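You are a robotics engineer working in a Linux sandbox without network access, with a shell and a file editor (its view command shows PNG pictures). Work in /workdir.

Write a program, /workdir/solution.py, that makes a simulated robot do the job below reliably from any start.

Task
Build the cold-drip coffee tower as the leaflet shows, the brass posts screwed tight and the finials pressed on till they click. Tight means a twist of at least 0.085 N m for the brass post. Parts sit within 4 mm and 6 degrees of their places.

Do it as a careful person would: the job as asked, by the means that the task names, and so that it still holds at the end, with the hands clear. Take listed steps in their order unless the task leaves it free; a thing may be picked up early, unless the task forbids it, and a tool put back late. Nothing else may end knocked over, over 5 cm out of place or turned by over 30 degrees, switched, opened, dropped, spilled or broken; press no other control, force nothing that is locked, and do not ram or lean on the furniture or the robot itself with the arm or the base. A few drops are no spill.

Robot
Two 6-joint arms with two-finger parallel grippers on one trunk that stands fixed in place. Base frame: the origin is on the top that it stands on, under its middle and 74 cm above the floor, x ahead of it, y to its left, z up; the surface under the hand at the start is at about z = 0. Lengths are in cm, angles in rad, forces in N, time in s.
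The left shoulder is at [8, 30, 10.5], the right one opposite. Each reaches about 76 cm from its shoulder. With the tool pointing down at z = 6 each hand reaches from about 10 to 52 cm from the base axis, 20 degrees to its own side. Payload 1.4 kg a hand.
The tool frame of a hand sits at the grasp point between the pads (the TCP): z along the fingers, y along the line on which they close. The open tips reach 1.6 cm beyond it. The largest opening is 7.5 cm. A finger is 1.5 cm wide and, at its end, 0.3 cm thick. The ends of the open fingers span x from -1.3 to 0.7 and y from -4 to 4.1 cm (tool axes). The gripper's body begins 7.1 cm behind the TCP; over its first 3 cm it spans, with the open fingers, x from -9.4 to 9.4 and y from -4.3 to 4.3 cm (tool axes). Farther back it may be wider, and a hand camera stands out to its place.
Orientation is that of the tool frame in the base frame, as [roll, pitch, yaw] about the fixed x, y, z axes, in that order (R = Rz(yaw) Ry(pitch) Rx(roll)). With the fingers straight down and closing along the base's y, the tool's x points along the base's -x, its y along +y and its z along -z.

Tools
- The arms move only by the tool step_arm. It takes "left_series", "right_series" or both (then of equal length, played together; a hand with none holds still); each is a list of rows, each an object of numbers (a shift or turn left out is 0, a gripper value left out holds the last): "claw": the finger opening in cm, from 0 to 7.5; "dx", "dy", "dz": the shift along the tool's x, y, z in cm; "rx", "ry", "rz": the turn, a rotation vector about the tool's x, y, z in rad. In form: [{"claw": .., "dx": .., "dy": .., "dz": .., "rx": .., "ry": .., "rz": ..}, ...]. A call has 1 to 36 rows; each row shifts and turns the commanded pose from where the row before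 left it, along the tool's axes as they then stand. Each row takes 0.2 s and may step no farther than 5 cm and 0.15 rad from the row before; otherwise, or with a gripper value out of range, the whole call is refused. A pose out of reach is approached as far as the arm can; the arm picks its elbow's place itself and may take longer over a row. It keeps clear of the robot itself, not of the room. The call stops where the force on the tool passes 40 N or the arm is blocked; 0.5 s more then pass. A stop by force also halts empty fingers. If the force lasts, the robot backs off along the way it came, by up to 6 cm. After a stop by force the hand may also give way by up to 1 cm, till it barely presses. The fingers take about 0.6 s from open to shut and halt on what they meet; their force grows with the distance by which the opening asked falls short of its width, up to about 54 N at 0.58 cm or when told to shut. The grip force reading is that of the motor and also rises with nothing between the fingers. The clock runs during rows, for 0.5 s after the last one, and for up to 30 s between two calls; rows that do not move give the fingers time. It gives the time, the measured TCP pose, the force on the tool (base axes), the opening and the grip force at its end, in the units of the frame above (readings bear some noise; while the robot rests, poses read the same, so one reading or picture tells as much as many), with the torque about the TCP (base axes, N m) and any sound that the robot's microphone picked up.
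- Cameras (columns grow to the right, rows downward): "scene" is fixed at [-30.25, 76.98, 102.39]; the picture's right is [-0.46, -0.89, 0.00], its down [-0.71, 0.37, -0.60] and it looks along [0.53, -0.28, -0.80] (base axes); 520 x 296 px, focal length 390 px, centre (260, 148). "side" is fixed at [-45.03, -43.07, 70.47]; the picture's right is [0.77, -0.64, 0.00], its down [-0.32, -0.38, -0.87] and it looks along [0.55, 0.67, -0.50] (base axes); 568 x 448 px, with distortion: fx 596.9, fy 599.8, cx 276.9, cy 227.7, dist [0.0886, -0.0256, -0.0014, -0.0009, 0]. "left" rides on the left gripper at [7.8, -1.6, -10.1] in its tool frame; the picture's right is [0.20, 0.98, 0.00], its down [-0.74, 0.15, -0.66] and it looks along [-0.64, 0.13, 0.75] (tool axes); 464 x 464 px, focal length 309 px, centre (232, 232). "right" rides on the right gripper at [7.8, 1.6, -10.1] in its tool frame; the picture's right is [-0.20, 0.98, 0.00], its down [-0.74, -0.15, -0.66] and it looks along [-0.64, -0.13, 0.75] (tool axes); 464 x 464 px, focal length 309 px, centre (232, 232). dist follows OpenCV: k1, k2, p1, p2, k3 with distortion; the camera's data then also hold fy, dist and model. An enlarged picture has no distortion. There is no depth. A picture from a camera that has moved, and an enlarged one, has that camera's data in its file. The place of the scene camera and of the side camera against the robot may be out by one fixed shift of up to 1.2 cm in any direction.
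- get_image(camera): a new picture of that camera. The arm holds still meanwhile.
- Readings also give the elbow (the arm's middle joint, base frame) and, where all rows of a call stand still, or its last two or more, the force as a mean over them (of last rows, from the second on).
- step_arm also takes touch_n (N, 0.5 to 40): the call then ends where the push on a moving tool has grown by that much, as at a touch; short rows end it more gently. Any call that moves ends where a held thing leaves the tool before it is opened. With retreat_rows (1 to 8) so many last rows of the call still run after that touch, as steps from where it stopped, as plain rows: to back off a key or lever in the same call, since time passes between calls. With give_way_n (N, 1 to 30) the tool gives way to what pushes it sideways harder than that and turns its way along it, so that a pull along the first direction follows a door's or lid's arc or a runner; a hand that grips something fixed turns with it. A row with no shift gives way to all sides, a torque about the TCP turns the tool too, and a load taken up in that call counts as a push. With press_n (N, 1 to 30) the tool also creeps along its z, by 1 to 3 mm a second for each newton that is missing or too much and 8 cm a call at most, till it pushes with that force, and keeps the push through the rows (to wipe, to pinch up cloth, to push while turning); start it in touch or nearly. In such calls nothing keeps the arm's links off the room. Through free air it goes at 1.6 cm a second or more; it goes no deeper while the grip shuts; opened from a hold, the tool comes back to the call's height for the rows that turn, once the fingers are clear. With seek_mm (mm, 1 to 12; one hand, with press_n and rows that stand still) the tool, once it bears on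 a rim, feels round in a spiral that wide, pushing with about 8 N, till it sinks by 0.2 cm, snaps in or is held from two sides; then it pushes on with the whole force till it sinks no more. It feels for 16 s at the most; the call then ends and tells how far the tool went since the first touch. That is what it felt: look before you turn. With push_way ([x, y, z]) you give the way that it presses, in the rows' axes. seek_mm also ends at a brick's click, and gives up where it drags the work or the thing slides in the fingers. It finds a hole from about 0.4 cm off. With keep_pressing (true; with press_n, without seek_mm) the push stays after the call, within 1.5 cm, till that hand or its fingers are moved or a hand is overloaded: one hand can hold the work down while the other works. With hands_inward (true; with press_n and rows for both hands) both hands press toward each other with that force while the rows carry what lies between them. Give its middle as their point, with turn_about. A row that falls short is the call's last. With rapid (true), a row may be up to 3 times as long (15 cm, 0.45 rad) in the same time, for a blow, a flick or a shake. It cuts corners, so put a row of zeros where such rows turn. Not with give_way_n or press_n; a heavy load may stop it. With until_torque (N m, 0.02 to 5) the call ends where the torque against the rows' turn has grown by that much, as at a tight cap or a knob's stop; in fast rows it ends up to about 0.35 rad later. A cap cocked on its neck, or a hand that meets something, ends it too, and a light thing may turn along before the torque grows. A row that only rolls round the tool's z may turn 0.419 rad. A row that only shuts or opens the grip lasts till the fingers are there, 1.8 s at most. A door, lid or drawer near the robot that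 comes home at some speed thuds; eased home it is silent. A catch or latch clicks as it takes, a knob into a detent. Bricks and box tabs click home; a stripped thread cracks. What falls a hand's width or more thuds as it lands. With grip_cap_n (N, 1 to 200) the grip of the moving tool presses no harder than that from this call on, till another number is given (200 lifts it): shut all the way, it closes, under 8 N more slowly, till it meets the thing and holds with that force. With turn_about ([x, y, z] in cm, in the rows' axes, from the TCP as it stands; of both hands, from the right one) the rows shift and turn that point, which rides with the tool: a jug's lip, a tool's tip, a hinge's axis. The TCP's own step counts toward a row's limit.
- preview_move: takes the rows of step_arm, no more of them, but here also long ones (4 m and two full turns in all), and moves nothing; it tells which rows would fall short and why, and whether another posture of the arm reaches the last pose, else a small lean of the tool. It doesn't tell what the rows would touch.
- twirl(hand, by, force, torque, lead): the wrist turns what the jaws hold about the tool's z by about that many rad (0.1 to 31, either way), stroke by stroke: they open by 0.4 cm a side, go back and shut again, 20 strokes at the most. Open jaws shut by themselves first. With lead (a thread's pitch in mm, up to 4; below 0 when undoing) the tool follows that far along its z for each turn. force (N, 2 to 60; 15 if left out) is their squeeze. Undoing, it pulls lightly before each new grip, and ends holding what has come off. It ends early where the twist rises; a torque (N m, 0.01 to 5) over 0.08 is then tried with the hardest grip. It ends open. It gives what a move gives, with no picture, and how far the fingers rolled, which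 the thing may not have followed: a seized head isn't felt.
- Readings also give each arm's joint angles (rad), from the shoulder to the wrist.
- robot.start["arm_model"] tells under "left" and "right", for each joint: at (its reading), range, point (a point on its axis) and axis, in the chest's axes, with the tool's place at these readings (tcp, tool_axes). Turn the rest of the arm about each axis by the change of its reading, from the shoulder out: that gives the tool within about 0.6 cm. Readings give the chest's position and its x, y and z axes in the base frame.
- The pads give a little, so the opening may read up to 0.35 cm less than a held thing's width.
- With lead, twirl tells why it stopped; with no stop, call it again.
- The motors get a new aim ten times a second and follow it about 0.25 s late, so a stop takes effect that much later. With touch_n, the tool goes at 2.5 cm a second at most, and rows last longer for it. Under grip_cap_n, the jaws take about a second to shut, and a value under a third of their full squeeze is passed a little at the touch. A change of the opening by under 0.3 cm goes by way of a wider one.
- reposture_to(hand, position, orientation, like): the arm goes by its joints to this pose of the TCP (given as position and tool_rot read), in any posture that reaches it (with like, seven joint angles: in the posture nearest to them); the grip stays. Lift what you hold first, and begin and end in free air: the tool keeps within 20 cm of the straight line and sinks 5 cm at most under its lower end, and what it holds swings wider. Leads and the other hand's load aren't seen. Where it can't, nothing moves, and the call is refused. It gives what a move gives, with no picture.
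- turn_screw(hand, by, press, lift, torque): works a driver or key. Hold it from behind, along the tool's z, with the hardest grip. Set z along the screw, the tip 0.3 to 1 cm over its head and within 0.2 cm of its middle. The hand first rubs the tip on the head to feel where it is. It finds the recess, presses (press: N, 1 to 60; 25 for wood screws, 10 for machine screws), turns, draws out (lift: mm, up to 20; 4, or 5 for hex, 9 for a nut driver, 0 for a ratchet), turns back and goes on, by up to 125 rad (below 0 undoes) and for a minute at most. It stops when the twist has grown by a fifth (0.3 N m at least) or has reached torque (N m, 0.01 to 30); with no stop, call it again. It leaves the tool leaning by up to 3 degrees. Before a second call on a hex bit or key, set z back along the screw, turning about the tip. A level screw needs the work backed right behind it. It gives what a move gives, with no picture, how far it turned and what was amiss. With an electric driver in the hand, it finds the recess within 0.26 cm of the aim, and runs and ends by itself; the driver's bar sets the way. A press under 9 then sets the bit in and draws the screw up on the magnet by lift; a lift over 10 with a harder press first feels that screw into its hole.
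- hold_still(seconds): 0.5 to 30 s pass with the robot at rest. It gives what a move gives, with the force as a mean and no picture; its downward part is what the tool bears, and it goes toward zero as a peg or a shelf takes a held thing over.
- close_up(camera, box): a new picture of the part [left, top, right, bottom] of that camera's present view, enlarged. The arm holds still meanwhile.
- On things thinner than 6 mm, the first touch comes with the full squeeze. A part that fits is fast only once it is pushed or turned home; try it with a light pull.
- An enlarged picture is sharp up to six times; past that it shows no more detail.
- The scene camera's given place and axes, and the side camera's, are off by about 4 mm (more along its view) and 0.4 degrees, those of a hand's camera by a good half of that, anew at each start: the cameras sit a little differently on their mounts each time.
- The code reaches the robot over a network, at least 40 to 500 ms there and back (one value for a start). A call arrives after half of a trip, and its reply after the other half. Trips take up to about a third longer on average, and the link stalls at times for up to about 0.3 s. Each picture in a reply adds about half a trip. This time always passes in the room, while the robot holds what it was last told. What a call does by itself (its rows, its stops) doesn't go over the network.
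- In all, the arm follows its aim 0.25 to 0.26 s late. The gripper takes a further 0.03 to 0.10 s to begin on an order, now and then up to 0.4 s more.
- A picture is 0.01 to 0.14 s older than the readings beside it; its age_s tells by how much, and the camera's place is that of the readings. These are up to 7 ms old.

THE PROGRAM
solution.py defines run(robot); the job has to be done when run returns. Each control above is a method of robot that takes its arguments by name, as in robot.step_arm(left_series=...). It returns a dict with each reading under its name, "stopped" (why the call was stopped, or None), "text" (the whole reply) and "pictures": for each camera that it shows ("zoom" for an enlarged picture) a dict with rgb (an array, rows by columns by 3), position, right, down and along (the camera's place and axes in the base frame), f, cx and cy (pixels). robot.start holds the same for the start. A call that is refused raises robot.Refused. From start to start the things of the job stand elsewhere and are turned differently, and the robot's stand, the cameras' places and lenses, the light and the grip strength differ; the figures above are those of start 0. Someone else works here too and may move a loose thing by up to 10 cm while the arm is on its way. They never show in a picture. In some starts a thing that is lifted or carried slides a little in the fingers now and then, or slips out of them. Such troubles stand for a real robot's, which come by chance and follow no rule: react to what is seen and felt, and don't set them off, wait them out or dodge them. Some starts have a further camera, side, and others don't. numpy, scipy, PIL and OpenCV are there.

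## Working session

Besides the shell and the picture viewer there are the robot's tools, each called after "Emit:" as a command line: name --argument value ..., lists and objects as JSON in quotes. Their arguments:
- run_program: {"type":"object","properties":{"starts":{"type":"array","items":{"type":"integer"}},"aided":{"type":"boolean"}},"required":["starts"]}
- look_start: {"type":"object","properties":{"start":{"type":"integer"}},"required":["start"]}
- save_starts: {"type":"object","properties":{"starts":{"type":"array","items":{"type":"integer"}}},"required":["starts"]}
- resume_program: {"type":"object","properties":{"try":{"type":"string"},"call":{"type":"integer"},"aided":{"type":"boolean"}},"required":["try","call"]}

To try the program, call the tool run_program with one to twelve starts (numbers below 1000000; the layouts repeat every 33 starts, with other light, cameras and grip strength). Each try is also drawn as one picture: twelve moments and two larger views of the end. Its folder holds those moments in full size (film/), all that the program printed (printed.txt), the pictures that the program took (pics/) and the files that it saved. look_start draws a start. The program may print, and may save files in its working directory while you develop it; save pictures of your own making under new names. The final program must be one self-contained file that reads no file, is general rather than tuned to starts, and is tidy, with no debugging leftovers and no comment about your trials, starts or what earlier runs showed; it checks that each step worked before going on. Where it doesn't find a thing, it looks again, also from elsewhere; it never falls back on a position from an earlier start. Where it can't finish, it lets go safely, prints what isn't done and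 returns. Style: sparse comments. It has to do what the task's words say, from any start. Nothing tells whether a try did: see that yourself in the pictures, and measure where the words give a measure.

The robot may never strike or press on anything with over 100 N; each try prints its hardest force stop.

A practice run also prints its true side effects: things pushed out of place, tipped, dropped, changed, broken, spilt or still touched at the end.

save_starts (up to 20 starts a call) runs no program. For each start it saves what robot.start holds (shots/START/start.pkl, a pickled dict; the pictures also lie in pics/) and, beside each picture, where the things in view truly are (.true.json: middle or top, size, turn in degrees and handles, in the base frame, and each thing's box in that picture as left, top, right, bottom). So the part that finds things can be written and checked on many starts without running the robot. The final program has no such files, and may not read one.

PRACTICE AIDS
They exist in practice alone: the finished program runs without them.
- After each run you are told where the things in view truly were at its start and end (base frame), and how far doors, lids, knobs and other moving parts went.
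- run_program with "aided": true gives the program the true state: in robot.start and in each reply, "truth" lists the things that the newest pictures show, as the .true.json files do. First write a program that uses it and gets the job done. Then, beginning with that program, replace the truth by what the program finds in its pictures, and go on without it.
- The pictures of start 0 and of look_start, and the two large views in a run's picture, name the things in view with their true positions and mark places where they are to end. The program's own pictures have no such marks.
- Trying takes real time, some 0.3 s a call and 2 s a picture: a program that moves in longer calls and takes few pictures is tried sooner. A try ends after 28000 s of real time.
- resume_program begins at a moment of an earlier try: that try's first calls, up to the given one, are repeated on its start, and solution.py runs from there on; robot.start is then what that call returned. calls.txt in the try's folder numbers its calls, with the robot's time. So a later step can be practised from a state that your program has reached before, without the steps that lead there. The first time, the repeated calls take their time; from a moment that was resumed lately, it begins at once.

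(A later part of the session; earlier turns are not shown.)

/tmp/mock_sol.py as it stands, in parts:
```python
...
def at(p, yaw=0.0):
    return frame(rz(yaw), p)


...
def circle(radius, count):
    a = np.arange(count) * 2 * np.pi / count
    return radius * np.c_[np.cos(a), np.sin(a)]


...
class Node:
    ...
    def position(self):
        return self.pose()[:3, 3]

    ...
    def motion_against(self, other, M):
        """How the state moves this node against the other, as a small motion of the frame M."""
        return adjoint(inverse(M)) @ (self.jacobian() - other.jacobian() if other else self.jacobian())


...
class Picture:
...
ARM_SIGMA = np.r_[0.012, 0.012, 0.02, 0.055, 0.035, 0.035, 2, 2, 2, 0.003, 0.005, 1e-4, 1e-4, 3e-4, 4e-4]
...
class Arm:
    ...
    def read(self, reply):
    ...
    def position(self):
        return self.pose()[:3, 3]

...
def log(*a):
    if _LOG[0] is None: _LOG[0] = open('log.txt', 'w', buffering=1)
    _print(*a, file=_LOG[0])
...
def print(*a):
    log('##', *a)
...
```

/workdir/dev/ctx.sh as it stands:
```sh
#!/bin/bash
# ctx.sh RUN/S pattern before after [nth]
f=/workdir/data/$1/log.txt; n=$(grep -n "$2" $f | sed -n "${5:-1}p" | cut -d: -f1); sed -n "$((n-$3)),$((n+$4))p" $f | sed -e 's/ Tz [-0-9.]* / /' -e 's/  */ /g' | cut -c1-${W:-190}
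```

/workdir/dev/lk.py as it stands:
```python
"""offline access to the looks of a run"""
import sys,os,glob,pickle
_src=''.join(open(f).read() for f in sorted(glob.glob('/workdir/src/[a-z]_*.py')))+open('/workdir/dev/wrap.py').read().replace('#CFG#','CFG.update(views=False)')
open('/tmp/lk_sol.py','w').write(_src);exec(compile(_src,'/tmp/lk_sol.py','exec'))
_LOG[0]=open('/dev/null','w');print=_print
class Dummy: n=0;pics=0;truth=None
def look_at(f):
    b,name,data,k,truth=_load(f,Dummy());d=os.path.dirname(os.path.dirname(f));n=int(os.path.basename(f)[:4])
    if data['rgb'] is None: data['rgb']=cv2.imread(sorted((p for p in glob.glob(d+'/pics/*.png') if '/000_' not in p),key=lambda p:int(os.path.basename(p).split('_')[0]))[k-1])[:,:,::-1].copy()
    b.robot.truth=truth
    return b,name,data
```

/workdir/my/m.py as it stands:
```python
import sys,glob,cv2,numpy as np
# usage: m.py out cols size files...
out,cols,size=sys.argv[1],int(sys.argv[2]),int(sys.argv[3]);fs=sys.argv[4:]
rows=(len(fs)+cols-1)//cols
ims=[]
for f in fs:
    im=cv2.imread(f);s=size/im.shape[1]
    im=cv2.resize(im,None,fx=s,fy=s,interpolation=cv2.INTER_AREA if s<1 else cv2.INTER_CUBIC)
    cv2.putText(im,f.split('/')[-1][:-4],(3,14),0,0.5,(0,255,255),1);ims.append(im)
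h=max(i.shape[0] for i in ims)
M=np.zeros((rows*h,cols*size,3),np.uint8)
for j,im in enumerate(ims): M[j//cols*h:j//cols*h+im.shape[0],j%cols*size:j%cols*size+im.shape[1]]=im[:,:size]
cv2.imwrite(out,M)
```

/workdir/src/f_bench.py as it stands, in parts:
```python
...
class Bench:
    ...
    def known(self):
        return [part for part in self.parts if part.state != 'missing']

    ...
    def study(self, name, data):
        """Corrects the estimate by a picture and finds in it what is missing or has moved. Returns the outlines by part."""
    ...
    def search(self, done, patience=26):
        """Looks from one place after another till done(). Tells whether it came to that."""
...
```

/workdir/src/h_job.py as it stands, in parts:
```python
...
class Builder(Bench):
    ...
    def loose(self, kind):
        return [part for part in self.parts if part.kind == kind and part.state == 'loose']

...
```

View /tmp/a.png

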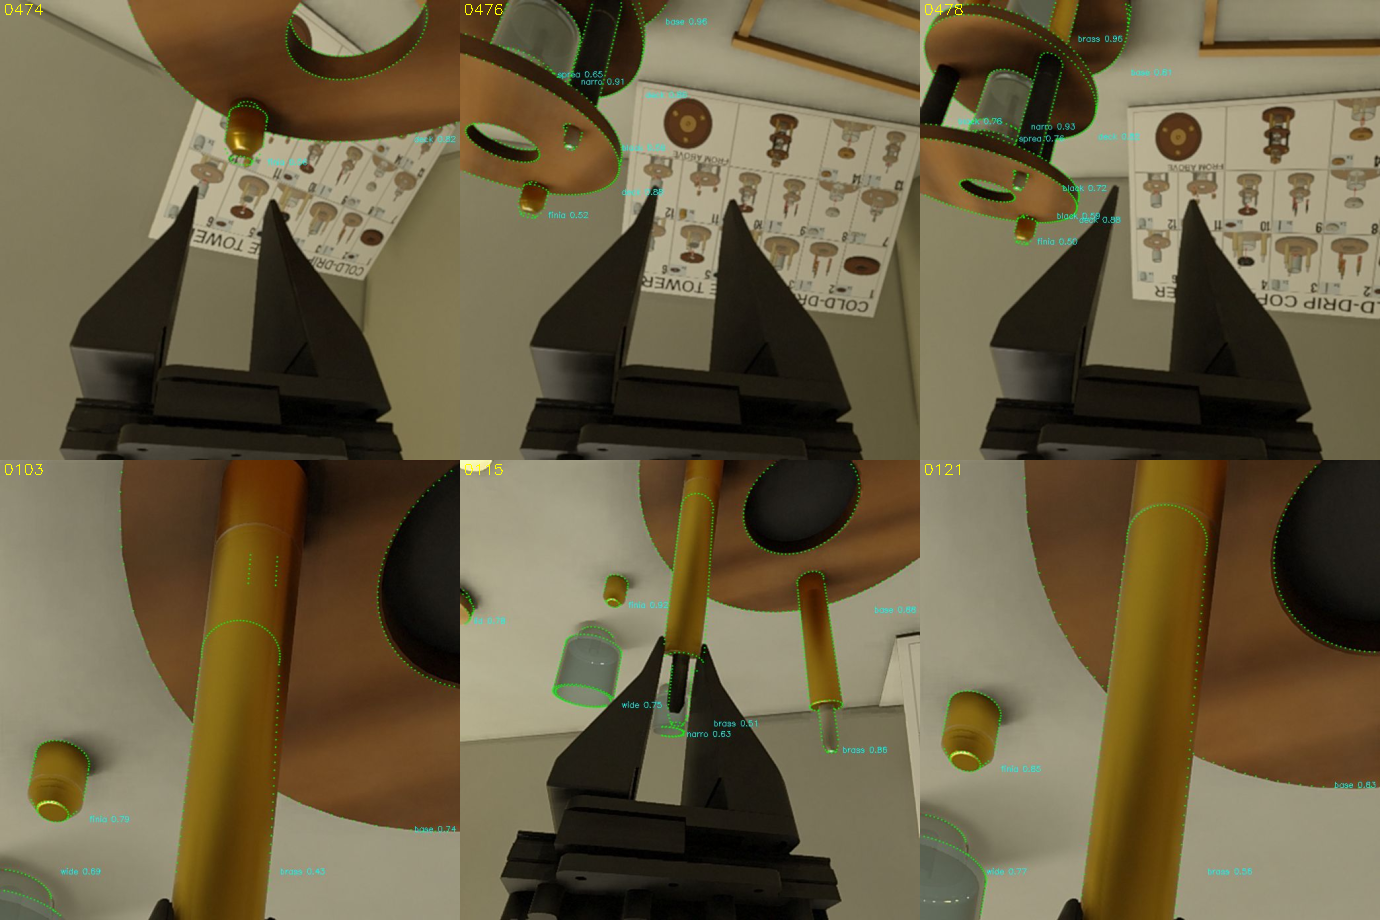

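```bash
cd /workdir; cat > dev/slides.py <<'EOF'
import re,glob,sys,numpy as np
for f in sorted(sum([glob.glob(f'/workdir/data/{r}/*/log.txt') for r in sys.argv[1:]],[])):
    L=open(f).read().split('\n');fresh=False;takes=0;w=None
    for i,l in enumerate(L):
        if '> take' in l: fresh=True;takes+=1;kind=l.split()[3]
        if 'slipped' in l: print(f[14:20],'SLIP',kind,L[i-1].split()[:5],re.search(r'\[.*?\]',L[i-1]).group(0) if '[' in L[i-1] else '')
        m=re.search(r'held est-true \[(.*?)\] tilt est (\S+) true (\S+)',l)
        if m and fresh:
            d=np.array(m.group(1).split(),float);q=re.search(r'(\w+)H:(\S+)',L[i-1])
            if np.linalg.norm(d)<6 and (abs(d[2])>0.35 or np.linalg.norm(d[:2])>1.3 or abs(float(m.group(2))-float(m.group(3)))>3) or q and float(q.group(2)[:4])<0.5:
                print(f[14:20],L[i-1].split()[0],kind,q and q.group(2),d,'tilt',m.group(2),m.group(3));fresh=False
EOF
python dev/slides.py 022 023; dev/ctx.sh 023/24 "not seen in" 8 22 | cut -c1-150
```

```text
022/1/ 216 collar 0.44/87 [ 0.14  0.08 -0.03] tilt 0.3 1
022/12 246 collar 0.36/86 [ 0.16 -0.02 -0.04] tilt 0.3 1
022/12 290 narrow 0.48/34 [ 0.18 -0.    0.  ] tilt 0.3 1
022/12 484 finial 0.15/69 [-0.07 -0.02 -1.59] tilt 19.5 32
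022/2/ 275 narrow 0.49/82 [-0.13 -0.03  0.  ] tilt 1.0 1
022/2/ 324 spreader 0.42/76 [ 0.03 -0.05 -0.15] tilt 0.5 1
022/2/ 362 black 0.89/71 [ 0.34 -0.21 -0.05] tilt 5.0 0
022/2/ 385 black 0.83/73 [ 0.32 -0.1  -0.07] tilt 4.9 0
022/2/ 468 finial 0.47/78 [ 5.82  0.32 19.51] tilt 22.1 0
022/3/ SLIP spreader ['330', 't693', 'step', 'r', 'n7'] [28.18, -35.48, 12.35]
022/3/ 344 spreader 0.47/80 [ 0.16  0.18 -0.02] tilt 1.8 3
022/3/ 386 black 0.87/68 [0.43 0.32 0.03] tilt 3.6 0
022/3/ SLIP deck ['431', 't861', 'step', 'l', 'n24'] [37.43, -18.65, 20.67]
022/4/ 223 collar 0.36/86 [ 0.22 -0.03 -0.13] tilt 0.2 1
022/4/ 489 finial 0.43/52 [ 10.77 -22.34  16.57] tilt 44.8 0
022/6/ 473 finial 0.08/63 [-1.1  16.22  0.97] tilt 1.0 0
022/6/ 497 finial 0.49/56 [30.14 -6.98 26.08] tilt 14.5 0
022/7/ 219 collar 0.41/81 [ 0.31  0.24 -0.09] tilt 0.2 0
022/7/ 313 spreader 0.48/74 [ 0.55  0.14 -0.14] tilt 0.5 1
022/7/ SLIP deck ['414', 't919', 'step', 'l', 'n6'] [45.57, 68.62, 11.05]
022/7/ 499 finial 0.29/66 [-4.31 24.82  6.35] tilt 16.5 0
022/8/ 279 narrow 0.55/34 [ 0.41 -0.02  0.02] tilt 4.2 0
022/8/ 397 black 0.87/72 [ 0.75  0.   -0.04] tilt 4.3 1
022/8/ 483 finial 0.48/66 [ 44.44 -20.23  23.12] tilt 4.0 0
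022/9/ 222 collar 0.49/87 [-0.08  0.05  0.02] tilt 0.3 1
023/13 223 collar 0.49/74 [ 0.23 -0.01  0.  ] tilt 0.2 1
023/14 220 collar 0.34/87 [ 0.29  0.04 -0.08] tilt 0.1 1
023/14 287 narrow 0.49/47 [ 0.19 -0.03  0.03] tilt 0.5 1
023/14 364 black 0.92/19 [ 0.44 -0.13  0.02] tilt 0.6 4
023/14 386 black 0.86/65 [ 0.58 -0.08 -0.13] tilt 4.1 0
023/14 702 finial 0.89/68 [0.   0.1  0.07] tilt 6.2 2
023/15 400 spreader 0.49/80 [ 0.15 -0.   -0.14] tilt 0.4 1
023/16 264 collar 0.31/87 [ 0.08  0.02 -0.02] tilt 0.1 1
023/16 306 narrow 0.57/31 [0.11 0.13 0.01] tilt 4.5 1
023/18 275 narrow 0.57/36 [ 0.14  0.27 -0.04] tilt 4.8 0
023/18 599 lid 0.48/82 [0.17 0.05 0.04] tilt 0.0 0
023/20 310 narrow 0.48/52 [ 0.16 -0.12  0.08] tilt 0.2 1
023/20 429 black 0.80/64 [ 0.59 -0.28 -0.1 ] tilt 4.6 0
023/20 SLIP finial ['503', 't918', 'step', 'l', 'n14'] [22.43, 23.5, 30.7]
023/21 300 collar 0.49/87 [ 0.11 -0.03  0.04] tilt 0.2 2
023/21 SLIP black ['495', 't1121', 'step', 'l', 'n9'] [28.79, -1.95, 26.36]
023/22 100 brass 0.57/75 [ 0.24 -0.08  2.41] tilt 2.7 4
023/23 246 collar 0.34/86 [ 0.48 -0.25 -0.1 ] tilt 0.2 1
023/23 286 narrow 0.49/82 [ 0.56 -0.22 -0.01] tilt 0.4 0
023/23 585 lid 0.49/88 [ 0.48 -0.24 -0.05] tilt 0.4 1
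023/24 154 brass 0.48/32 [-8.    4.64  2.76] tilt 8.5 0
023/24 SLIP spreader ['358', 't728', 'step', 'l', 'n13'] [27.04, 9.47, 26.26]
 154 look left f772 cpu0.3 baseB:0.84/23 narroL:0.74/20 brassB:0.89/42 brassH:0.48/32 
 held est-true [-8. 4.64 2.76] tilt est 8.5 true 0 true [42.0, 17.0, 8.3]
 155 t364 step l n5 [34.04, 21.46, 13.18] F [0.0, -1.7, 5.0] w 1.56 56.7 
 156 look left f772 cpu0.4 baseB:0.89/14 narroL:0.59/28 brassB:0.88/48 brassH:0.39/38 
 held est-true [-7.42 4.5 2.63] tilt est 3.3 true 0 true [42.0, 17.0, 8.3]
 157 look left f309 cpu0.5 baseB:0.89/22 deckL:0.79/14 narroL:0.66/100 finiaL:0.91/59 brassB:0.87/87 brassB:0.87/77 brassH:0.36/70 
 held est-true [-7.41 4.48 2.61] tilt est 3.4 true 0 true [42.0, 17.0, 8.3]
 158 t367 step l n5 [33.81, 21.55, 17.42] F [-2.0, -1.4, -3.6] w 1.56 56.6 
## the brass is not seen in the fingers; trying again
 > set_down St(l brass h-5 lean52 cost0.5 at [33.63 21.85 2.7 ])
 159 t369 step l n4 [33.08, 21.45, 17.36] F [-1.1, 1.0, -4.5] w 1.56 56.8 
 160 look left f309 cpu0.4 baseB:0.88/7 deckL:0.87/38 narroL:0.68/100 brassB:0.86/91 brassB:0.89/51 brassH:0.40/74 
 held est-true [-0.4 9.63 6.66] tilt est 0.7 true 0 true [33.8, 12.2, 8.3]
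 161 look left f309 cpu0.3 baseB:0.73/7 deckL:0.82/40 narroL:0.61/100 brassB:0.84/91 brassB:0.88/51 brassH:0.32/84 
 held est-true [-0.45 9.7 6.64] tilt est 0.8 true 0 true [33.8, 12.2, 8.3]
## the brass is not seen in the fingers; trying again
 > set_down St(l brass h-23 lean52 cost0.5 at [33.64 21.86 2.7 ])
 162 t372 step l n8 [33.03, 21.99, 17.23] F [2.5, -1.6, 1.5] w 1.56 56.9 
 163 look left f309 cpu0.3 baseB:0.97/10 deckL:0.90/13 beakeL:0.74/39 narroL:0.71/79 finiaL:0.94/42 brassB:0.88/97 brassB:0.88/65 brassH:0.74/62 
 held est-true [-0.77 10.02 4.59] tilt est 21.4 true 0 true [33.8, 12.2, 8.3]
## the brass has to be set down in another way; trying again
 > put_aside left
 > set_down St(l brass h97 lean72 cost0.9 at [11.6 55.2 0. ])
 164 t378 step l n23 [11.91, 53.96, 18.84] F [1.9, -0.3, 0.6] w 1.56 57.1 
 165 look left f309 cpu0.2 brassH:0.80/60 
 held est-true [-22.11 42.48 6.07] tilt est 1.6 true 0 true [33.8, 12.2, 8.3]
 166 t380 step l n7 [11.83, 54.28, 12.51] F [-0.4, -0.5, 1.7] w 1.56 56.5 
 167 t382 step l n5 [11.56, 54.47, 11.1] F [-0.5, -0.9, 2.3] w 1.56 57.1 
 168 look left f772 cpu0.2 brassH:0.97/22 
 held est-true [-22.29 42.71 -2.07] tilt est 1.0 true 0 true [33.8, 12.2, 8.3]
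 169 t383 step l n2 [11.68, 54.55, 11.34] F [1.2, 0.2, -1.3] w 1.56 56.6 
```

```bash
cd /workdir; W=330 dev/ctx.sh 023/15 "## the left arm" 3 0; echo; dev/ctx.sh 023/19 "fingers missed" 10 0; grep SURVEY data/023/19/log.txt | grep -o "Part(finial[^)]*)"; echo;  W=250 dev/ctx.sh 023/20 "slipped" 2 0;  grep -v "^   " data/023/20/log.txt | sed -n '/slipped/,$p' | grep -v peek | cut -c1-210 | head -42
```

```text
 327 look left f309 cpu0.3 lidL:0.81/31 wideL:0.78/42 filteL:0.73/100 
 328 t677 step l n5 [2.23, 16.58, 6.79] F [-0.5, 0.3, 2.2] w 3.53 0.0 left hand out of reach, approached as far as the arm can: row 2 (row 2: the arm would meet the robot's body; short by 1.1 cm and 0.017 rad)
 329 t679 step l n6 [2.41, 16.45, 13.62] F [1.2, 0.9, -2.1] w 3.53 0.1 
## the left arm was stopped: out of reach; trying again

 < plan [St(r finial h24 lean28 cost3.0 at [ 50.23 -22.19 -0.02]) .. St(r finial h24 lean28 cost1.8 at [ 33.87 -17.8 22.47])] cpu0.8
 > take St(r finial h24 lean28 cost3.0 at [ 50.23 -22.19 -0.02])
 521 t1123 step r n25 claw 4.2 [50.27, -21.13, 12.3] F [5.4, 0.2, 1.3] w 4.17 0.0 
 522 look right f309 cpu0.1 finiaL:0.71/87 
 523 t1126 step r n8 [50.55, -20.57, 6.17] F [0.1, -0.9, 2.2] w 4.17 0.1 
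 524 look right f309 cpu0.1 baseB:0.79/5 finiaL:0.85/100 
 525 t1129 step r n6 [50.8, -20.81, 3.47] F [0.1, -1.2, 2.1] w 4.17 0.1 
 526 t1131 step r n1 claw 0.0 {'grip_cap_n': 200} [50.85, -20.96, 3.39] F [-1.2, 0.3, 1.4] w 0.0 46.4 
 527 t1132 step r n1 claw 4.2 [50.84, -20.89, 3.4] F [-2.2, -0.3, 1.0] w 4.23 0.2 
 528 t1135 step r n7 [51.67, -20.16, 12.67] F [0.5, 0.8, -3.0] w 4.23 0.0 
## the fingers missed the finial; trying again
Part(finial [ 50.31 -22.2   -0.01] tilt 0.0)
Part(finial [ 22.23 -23.03   0.01] tilt 0.0)
Part(finial [ 22.64 -11.58  -0.  ] tilt 0.0)

 > set_down St(l finial h-48 lean28 cost2.3 at [33.75 12.1 22.43])
 503 t918 step l n14 [22.43, 23.5, 30.7] F [0.2, -1.1, 1.9] w 0.0 45.3 stopped in row 10 (left hand): the held thing left the tool; the commanded pose is now the measured one heard: thud | stopped in row 10 (left hand): the held thing left the tool; 
## the finial slipped out of the fingers; trying again
## the finial slipped out of the fingers; trying again
 > carry Place(finial [12.77 18.2   0.02]) Place(finial [33.7  12.1  22.47])
 > plan Place(finial [12.77 18.2   0.02]) Place(finial [33.7  12.1  22.47])
 < plan [St(l finial h12 lean28 cost2.9 at [12.77 18.2   0.02]) .. St(l finial h-19 lean28 cost2.4 at [33.7  12.1  22.47])]  cpu0.7
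 > take St(l finial h12 lean28 cost2.9 at [12.77 18.2   0.02])
## the left arm was stopped: out of reach; trying again
 > carry Place(finial [12.77 18.19  0.03]) Place(finial [33.7  12.1  22.48])
 > plan Place(finial [12.77 18.19  0.03]) Place(finial [33.7  12.1  22.48])
 < plan [St(l finial h-132 lean28 cost2.9 at [12.77 18.19  0.03]) .. St(l finial h-13 lean28 cost2.3 at [33.7  12.1  22.48])]  cpu0.6
 > take St(l finial h-132 lean28 cost2.9 at [12.77 18.19  0.03])
 > set_down St(l finial h-13 lean28 cost2.7 at [33.7  12.1  22.48])
 < line_up None off [-0.06 -0.03  1.55] h 1.55 tilt 0.8 cpu0.3
 < lower True off [-0.05 -0.02  0.01] h 0.01 tilt 0.2 cpu0.0
 > press_home left
 > confirm left Part(finial [33.7  12.1  22.48] tilt 0.2) Place(finial [33.7  12.09 22.48])
 < confirm None miss [ 0.   -0.05  0.05] tilt 2.7 cpu0.3
STEP 15 finial call 569 t 1018.7 cpu 88
 > carry Place(finial [ 23.4  -62.47   0.01]) Place(finial [33.74 21.64 22.48])
 > plan Place(finial [ 23.4  -62.47   0.01]) Place(finial [33.74 21.64 22.48])
 < plan [St(r finial h-60 lean22 cost2.6 at [ 23.4  -62.47   0.01]) .. St(r finial h66 lean22 cost2.6 at [21.2  2.4  0. ])]  cpu3.0
 > take St(r finial h-60 lean22 cost2.6 at [ 23.4  -62.47   0.01])
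 > lose Part(finial [ 23.4  -62.47   0.01] tilt 0.0)
## the finial is not where it was; trying again
 > carry Place(finial [40.2  64.46 -0.  ]) Place(finial [33.71 21.64 22.48])
 > plan Place(finial [40.2  64.46 -0.  ]) Place(finial [33.71 21.64 22.48])
 < plan [St(l finial h48 lean34 cost3.0 at [40.2  64.46 -0.  ]) .. St(l finial h12 lean34 cost2.0 at [33.71 21.64 22.48])]  cpu0.7
 > take St(l finial h48 lean34 cost3.0 at [40.2  64.46 -0.  ])
 > lose Part(finial [40.2  64.46 -0.  ] tilt 0.0)
## the finial is not where it was; trying again
 > carry Place(finial [33.6  60.55 -0.  ]) Place(finial [33.71 21.64 22.48])
 > plan Place(finial [33.6  60.55 -0.  ]) Place(finial [33.71 21.64 22.48])
 < plan [St(l finial h66 lean34 cost3.0 at [33.6  60.55 -0.  ]) .. St(l finial h-42 lean34 cost1.9 at [33.71 21.64 22.48])]  cpu0.7
 > take St(l finial h66 lean34 cost3.0 at [33.6  60.55 -0.  ])
 > lose Part(finial [33.59 60.53 -0.01] tilt 0.1)
## the finial is not where it was; trying again
 > carry Place(finial [30.92 73.15 -0.  ]) Place(finial [33.71 21.64 22.48])
 > plan Place(finial [30.92 73.15 -0.  ]) Place(finial [33.71 21.64 22.48])
 < plan [St(l finial h42 lean45 cost3.1 at [30.92 73.15 -0.  ]) .. St(l finial h-42 lean45 cost2.0 at [33.71 21.64 22.48])]  cpu0.7
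 > take St(l finial h42 lean45 cost3.1 at [30.92 73.15 -0.  ])
## the left arm was stopped: stopped in row 11 (left hand): the force on the tool passed its limit at 44 N (the readings are from after the stop); the commanded pose is now the measured one; trying again
 > carry Place(finial [30.92 73.15 -0.  ]) Place(finial [33.71 21.64 22.48])
 > plan Place(finial [30.92 73.15 -0.  ]) Place(finial [33.71 21.64 22.48])
```

```bash
cd /workdir; W=330 dev/ctx.sh 023/20 "## the left arm" 2 0; ls data/023/20/views | awk -F. '$1>502' | head -14 | tr '\n' ' '; python my/m.py /tmp/a.png 3 460 data/023/19/views/0524.jpg $(ls data/023/20/views/* | awk -F/ '{n=substr($NF,1,4)+0; if(n>503) print}' | head -3) runs/023_start20/film/$(ls runs/023_start20/film | sed -n 12p) runs/023_start21/film/$(ls runs/023_start21/film | sed -n 12p); ls runs/023_start20/film runs/023_start20
```

```text
 528 t956 step l n5 [12.38, 18.01, 3.96] F [-0.8, -0.5, 1.6] w 4.23 0.1 left hand out of reach, approached as far as the arm can: row 2 (row 2: the arm would meet the robot's body; short by 0.6 cm and 0.0 rad)
 529 t958 step l n6 [12.53, 17.96, 11.67] F [-0.8, 0.9, -2.6] w 4.23 0.0 
## the left arm was stopped: out of reach; trying again
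0505.jpg 0507.jpg 0509.jpg 0511.jpg 0512.jpg 0514.jpg 0516.jpg 0518.jpg 0520.jpg 0522.jpg 0525.jpg 0527.jpg 0531.jpg 0533.jpg runs/023_start20:
calls.txt
ck00.pkl
ck01.pkl
ck02.pkl
ck03.pkl
ck04.pkl
ck05.pkl
ck06.pkl
ck07.pkl
ck08.pkl
ck09.pkl
ck10.pkl
ck11.pkl
ck12.pkl
ck13.pkl
ck14.pkl
ck15.pkl
film
film.png
log.txt
looks
moves.pkl
pics
printed.txt
solution.py
views

runs/023_start20/film:
00_0s.png
01_45s.png
02_80s.png
03_131s.png
04_192s.png
05_278s.png
06_348s.png
07_497s.png
08_685s.png
09_845s.png
10_993s.png
11_1140s.png
```

View /tmp/a.png

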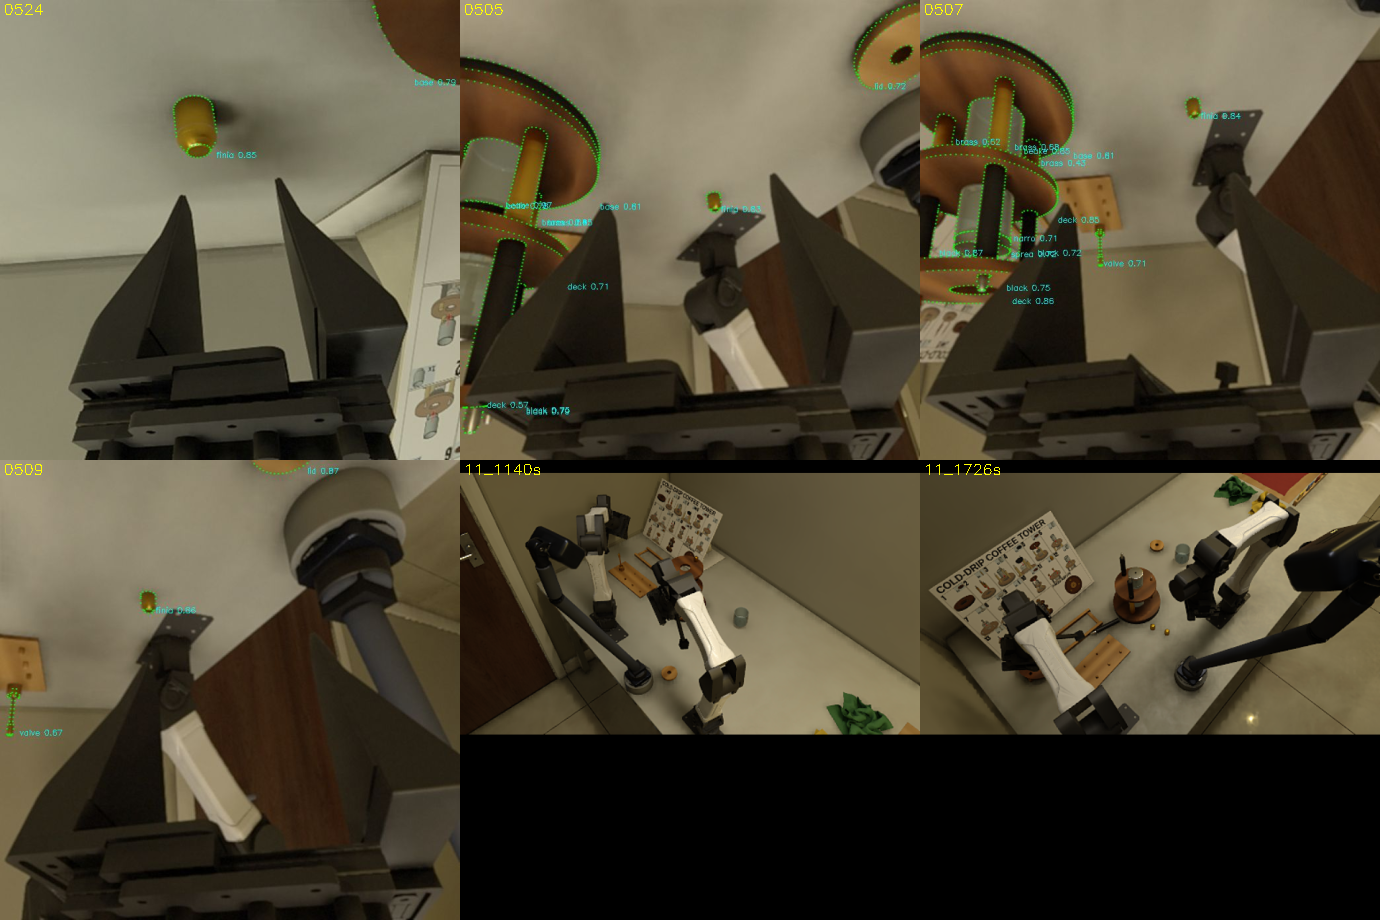

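```bash
cd /workdir; sed -n '/^STEP 15/,/^STEP 16/p' data/023/19/log.txt | grep -E "> take|claw 0.0|^##" | sed -e 's/ Tz [-0-9.]* / /' -e 's/  */ /g' -e "s/{'grip_cap_n': 200}//" | grep -v "^##" | cut -c1-110 | tail -18; cat > /tmp/d4.py <<'EOF'
exec(open('/workdir/dev/lk.py').read())
for n in (522,524):
    b,name,data=look_at('/workdir/data/023/19/looks/%04d.pkl'%n)
    print([(t['name'],t['centre']) for t in b.robot.truth])
    arm=b.arms[name];p=b.loose('finial')[0]
    G=p.motion_against(arm,at(p.position()));print('before',arm.position(),p.position(),'sig',np.sqrt(np.diag(G@b.est.P@G.T))[:3])
    b.study(name,data);G=p.motion_against(arm,at(p.position()));print('after',arm.position(),p.position(),'sig',np.sqrt(np.diag(G@b.est.P@G.T))[:3],'read',arm.reading[:3,3], 'q',arm.q)
    print((b.est.x[arm.block]/ARM_SIGMA), np.sqrt(np.diag(b.est.P)[arm.block])/ARM_SIGMA)
print([(d.position(),d.kind) for d in b.known() if d.kind in('base','wide','lid')])
EOF
OMP_NUM_THREADS=1 python /tmp/d4.py
```

```text
 > take St(r finial h24 lean28 cost3.0 at [ 50.23 -22.19 -0.02])
 526 t1131 step r n1 claw 0.0  [50.85, -20.96, 3.39] F [-1.2, 0.3, 1.4] w 0.0 46.4 
 > take St(r finial h24 lean28 cost3.2 at [ 50.22 -22.18 -0.01])
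 534 t1145 step r n1 claw 0.0  [50.87, -21.0, 3.31] F [-2.7, -0.5, 0.8] w 0.01 44.2 
 > take St(r finial h24 lean28 cost3.0 at [ 50.22 -22.18 -0.01])
 542 t1159 step r n1 claw 0.0  [50.88, -21.08, 3.3] F [-0.6, -1.6, 2.0] w 0.03 46.0 
 > take St(r finial h18 lean28 cost3.2 at [ 50.23 -22.19 -0.02])
 550 t1173 step r n1 claw 0.0  [50.9, -20.9, 3.05] F [2.2, 0.3, 0.7] w 0.03 46.2 
 > take St(r finial h66 lean28 cost3.3 at [ 50.22 -22.18 -0.02])
 558 t1188 step r n1 claw 0.0  [51.02, -21.22, 2.99] F [0.5, 0.4, 1.3] w 0.02 40.4 
 > take St(r finial h24 lean34 cost3.0 at [ 49.94 -22.08 -0.01])
 566 t1202 step r n1 claw 0.0  [50.36, -21.3, 3.54] F [-0.9, -0.2, 0.4] w 0.0 45.9 
 > take St(r finial h18 lean50 cost2.6 at [ 49.88 -22.32 0.11])
 > take St(r finial h24 lean28 cost3.3 at [ 49.08 -22.69 -0. ])
 578 t1226 step r n1 claw 0.0  [49.66, -21.71, 3.18] F [0.4, 0.1, 1.4] w 0.0 46.9 
 > take St(r finial h24 lean45 cost4.1 at [ 49.12 -22.69 -0.02])
 > take St(r finial h24 lean40 cost2.9 at [ 48.58 -22.37 -0. ])
 590 t1250 step r n1 claw 0.0  [48.03, -22.07, 3.34] F [-0.2, -0.3, 2.1] w 1.67 59.7 
[('tall glass beaker', [36.5, -12.9, 4.9]), ('beaker collar', [36.4, -12.9, 8.8]), ('narrow coffee glass', [36.3, -13.1, 14.4]), ('stemmed steel filter', [36.2, -13.1, 14.9]), ('steel drip spreader', [36.2, -13.1, 17.8]), ('wide water glass', [36.4, -31.9, 3.6]), ('wooden water lid', [28.6, -55.3, 0.9]), ('brass drip valve', [24.3, 20.5, 5.8]), ('round deck', [36.4, -13.0, 12.2]), ('round deck', [36.4, -13.0, 22.0]), ('black post', [41.8, -13.0, 18.2]), ('black post', [33.6, -8.2, 18.1]), ('black post', [33.6, -17.8, 18.1]), ('brass post', [41.9, -13.0, 8.4]), ('brass finial', [33.6, -8.2, 23.6]), ('brass post', [33.7, -17.8, 8.3])]
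before [ 50.42 -21.26  11.23] [ 50.23 -22.19  -0.02] sig [0.06 0.06 0.07]
after [ 50.6  -21.46  11.32] [ 50.21 -22.18  -0.01] sig [0.05 0.03 0.06] read [ 50.27 -21.13  12.3 ] q [ 0.15  0.32 -0.03  0.7   0.19 -0.21]
[ 0.35 -0.78  0.19  1.13 -0.18 -0.61  0.87  0.   -0.19 -0.93  1.82  0.07  0.67 -0.42  0.37] [0.23 0.14 0.15 0.03 0.02 0.09 0.07 0.06 0.03 0.21 0.18 0.25 0.69 0.43 0.71]
[('tall glass beaker', [36.5, -12.9, 4.9]), ('beaker collar', [36.4, -12.9, 8.8]), ('narrow coffee glass', [36.3, -13.1, 14.4]), ('stemmed steel filter', [36.2, -13.1, 14.9]), ('steel drip spreader', [36.2, -13.1, 17.8]), ('wide water glass', [36.4, -31.9, 3.6]), ('wooden water lid', [28.6, -55.3, 0.9]), ('brass drip valve', [24.3, 20.5, 5.8]), ('round deck', [36.4, -13.0, 12.2]), ('round deck', [36.4, -13.0, 22.0]), ('black post', [41.8, -13.0, 18.2]), ('black post', [33.6, -8.2, 18.1]), ('black post', [33.6, -17.8, 18.1]), ('brass post', [41.9, -13.0, 8.4]), ('brass finial', [33.6, -8.2, 23.6]), ('brass post', [33.7, -17.8, 8.3])]
before [ 50.84 -21.03   5.14] [ 50.21 -22.18  -0.01] sig [0.06 0.05 0.07]
after [ 50.78 -20.96   5.07] [ 50.22 -22.18  -0.01] sig [0.04 0.03 0.05] read [ 50.55 -20.57   6.17] q [ 0.16  0.36  0.16  0.45  0.18 -0.19]
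[ 0.36 -0.79  0.21  1.12 -0.18 -0.6   0.87  0.   -0.19 -0.88  1.83  0.11  0.64 -0.34  0.39] [0.23 0.14 0.15 0.03 0.02 0.09 0.07 0.06 0.03 0.21 0.18 0.25 0.69 0.43 0.71]
[(array([ 36.68, -13.03,  -0.01]), 'base'), (array([ 28.91, -55.54,  -0.01]), 'lid'), (array([ 36.71, -32.03,   0.01]), 'wide')]
```

```bash
cd /workdir; sed -n '/^STEP 15/,/^STEP 16/p' data/023/19/log.txt | grep -E "look|##" | cut -c1-70 | sed -n '14,32p'; cat > dev/zoom.py <<'EOF'
"""zoom.py out kind size looks... : crops round a part, plain and with outline"""
exec(open('/workdir/dev/lk.py').read())
out,kind,size=sys.argv[1],sys.argv[2],float(sys.argv[3]);cols=[]
for f in sys.argv[4:]:
    b,name,data=look_at(f);lines=b.study(name,data);pic=Picture(b.cameras[name],data)
    c=[l for p,l in lines.items() if p.kind==kind]
    if not c: print('none',f);continue
    l=max(c,key=lambda l:(l.part.state=='held',len(l.uv)))
    m=(l.uv.min(0)+l.uv.max(0))/2;h=np.ptp(l.uv,axis=0).max()*size/2;k=300/(2*h)
    A=np.array([[k,0,-(m[0]-h)*k+k/2-.5],[0,k,-(m[1]-h)*k+k/2-.5]])
    im=cv2.warpAffine(pic.rgb[:,:,::-1],A,(300,300),flags=cv2.INTER_CUBIC);im=np.clip(255*(np.clip(im,0,255)/255)**0.7,0,255).astype(np.uint8);im2=im.copy()
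    for x,y in (l.uv-m+h)*k-.5: cv2.circle(im2,(int(x*16),int(y*16)),12,(0,255,0),-1,cv2.LINE_AA,4)
    cv2.putText(im2,'%s %.2f'%('/'.join(f.split('/')[-3::2])[:-4],l.quality),(2,12),0,0.45,(255,255,0),1);cols.append(np.vstack([im,im2]))
cv2.imwrite(out,np.hstack(cols))
EOF
OMP_NUM_THREADS=1 python dev/zoom.py /tmp/a.png finial 2.2 data/023/19/looks/{0522,0524,0556,0588}.pkl
```

```text
   556 look right f309 cpu0.2 baseB:0.86/24 finiaL:0.83/100 brassB:0.8
## the fingers missed the finial; trying again
   562 look right f309 cpu0.1 finiaL:0.79/71 
   564 look right f309 cpu0.2 baseB:0.73/5 finiaL:0.85/100 
## the fingers missed the finial; trying again
   570 look right f309 cpu0.1 finiaL:0.07/44 
## the finial is not where it was; trying again
   572 look right f309 cpu0.5 baseB:0.89/32 deckB:0.89/16 deckB:0.83/3
   574 look right f309 cpu0.2 baseB:0.94/2 finiaL:0.83/89 
   576 look right f309 cpu0.2 baseB:0.80/8 finiaL:0.87/100 
## the fingers missed the finial; trying again
   582 look right f309 cpu0.1 finiaL:0.12/50 
## the finial is not where it was; trying again
   584 look right f309 cpu0.3 baseB:0.97/7 deckB:0.94/20 deckB:0.89/21
   586 look right f309 cpu0.1 deckB:0.43/5 finiaL:0.79/59 
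   588 look right f309 cpu0.2 baseB:0.78/11 finiaL:0.88/100 
   593 look right f309 cpu0.3 deckB:0.87/85 deckB:0.96/9 narroB:0.98/4
   596 look right f772 cpu0.3 deckB:0.81/57 spreaB:0.57/6 finiaH:0.78/
   604 look right f309 cpu0.2 deckB:0.84/82 deckB:0.94/9 spreaB:0.77/1
```

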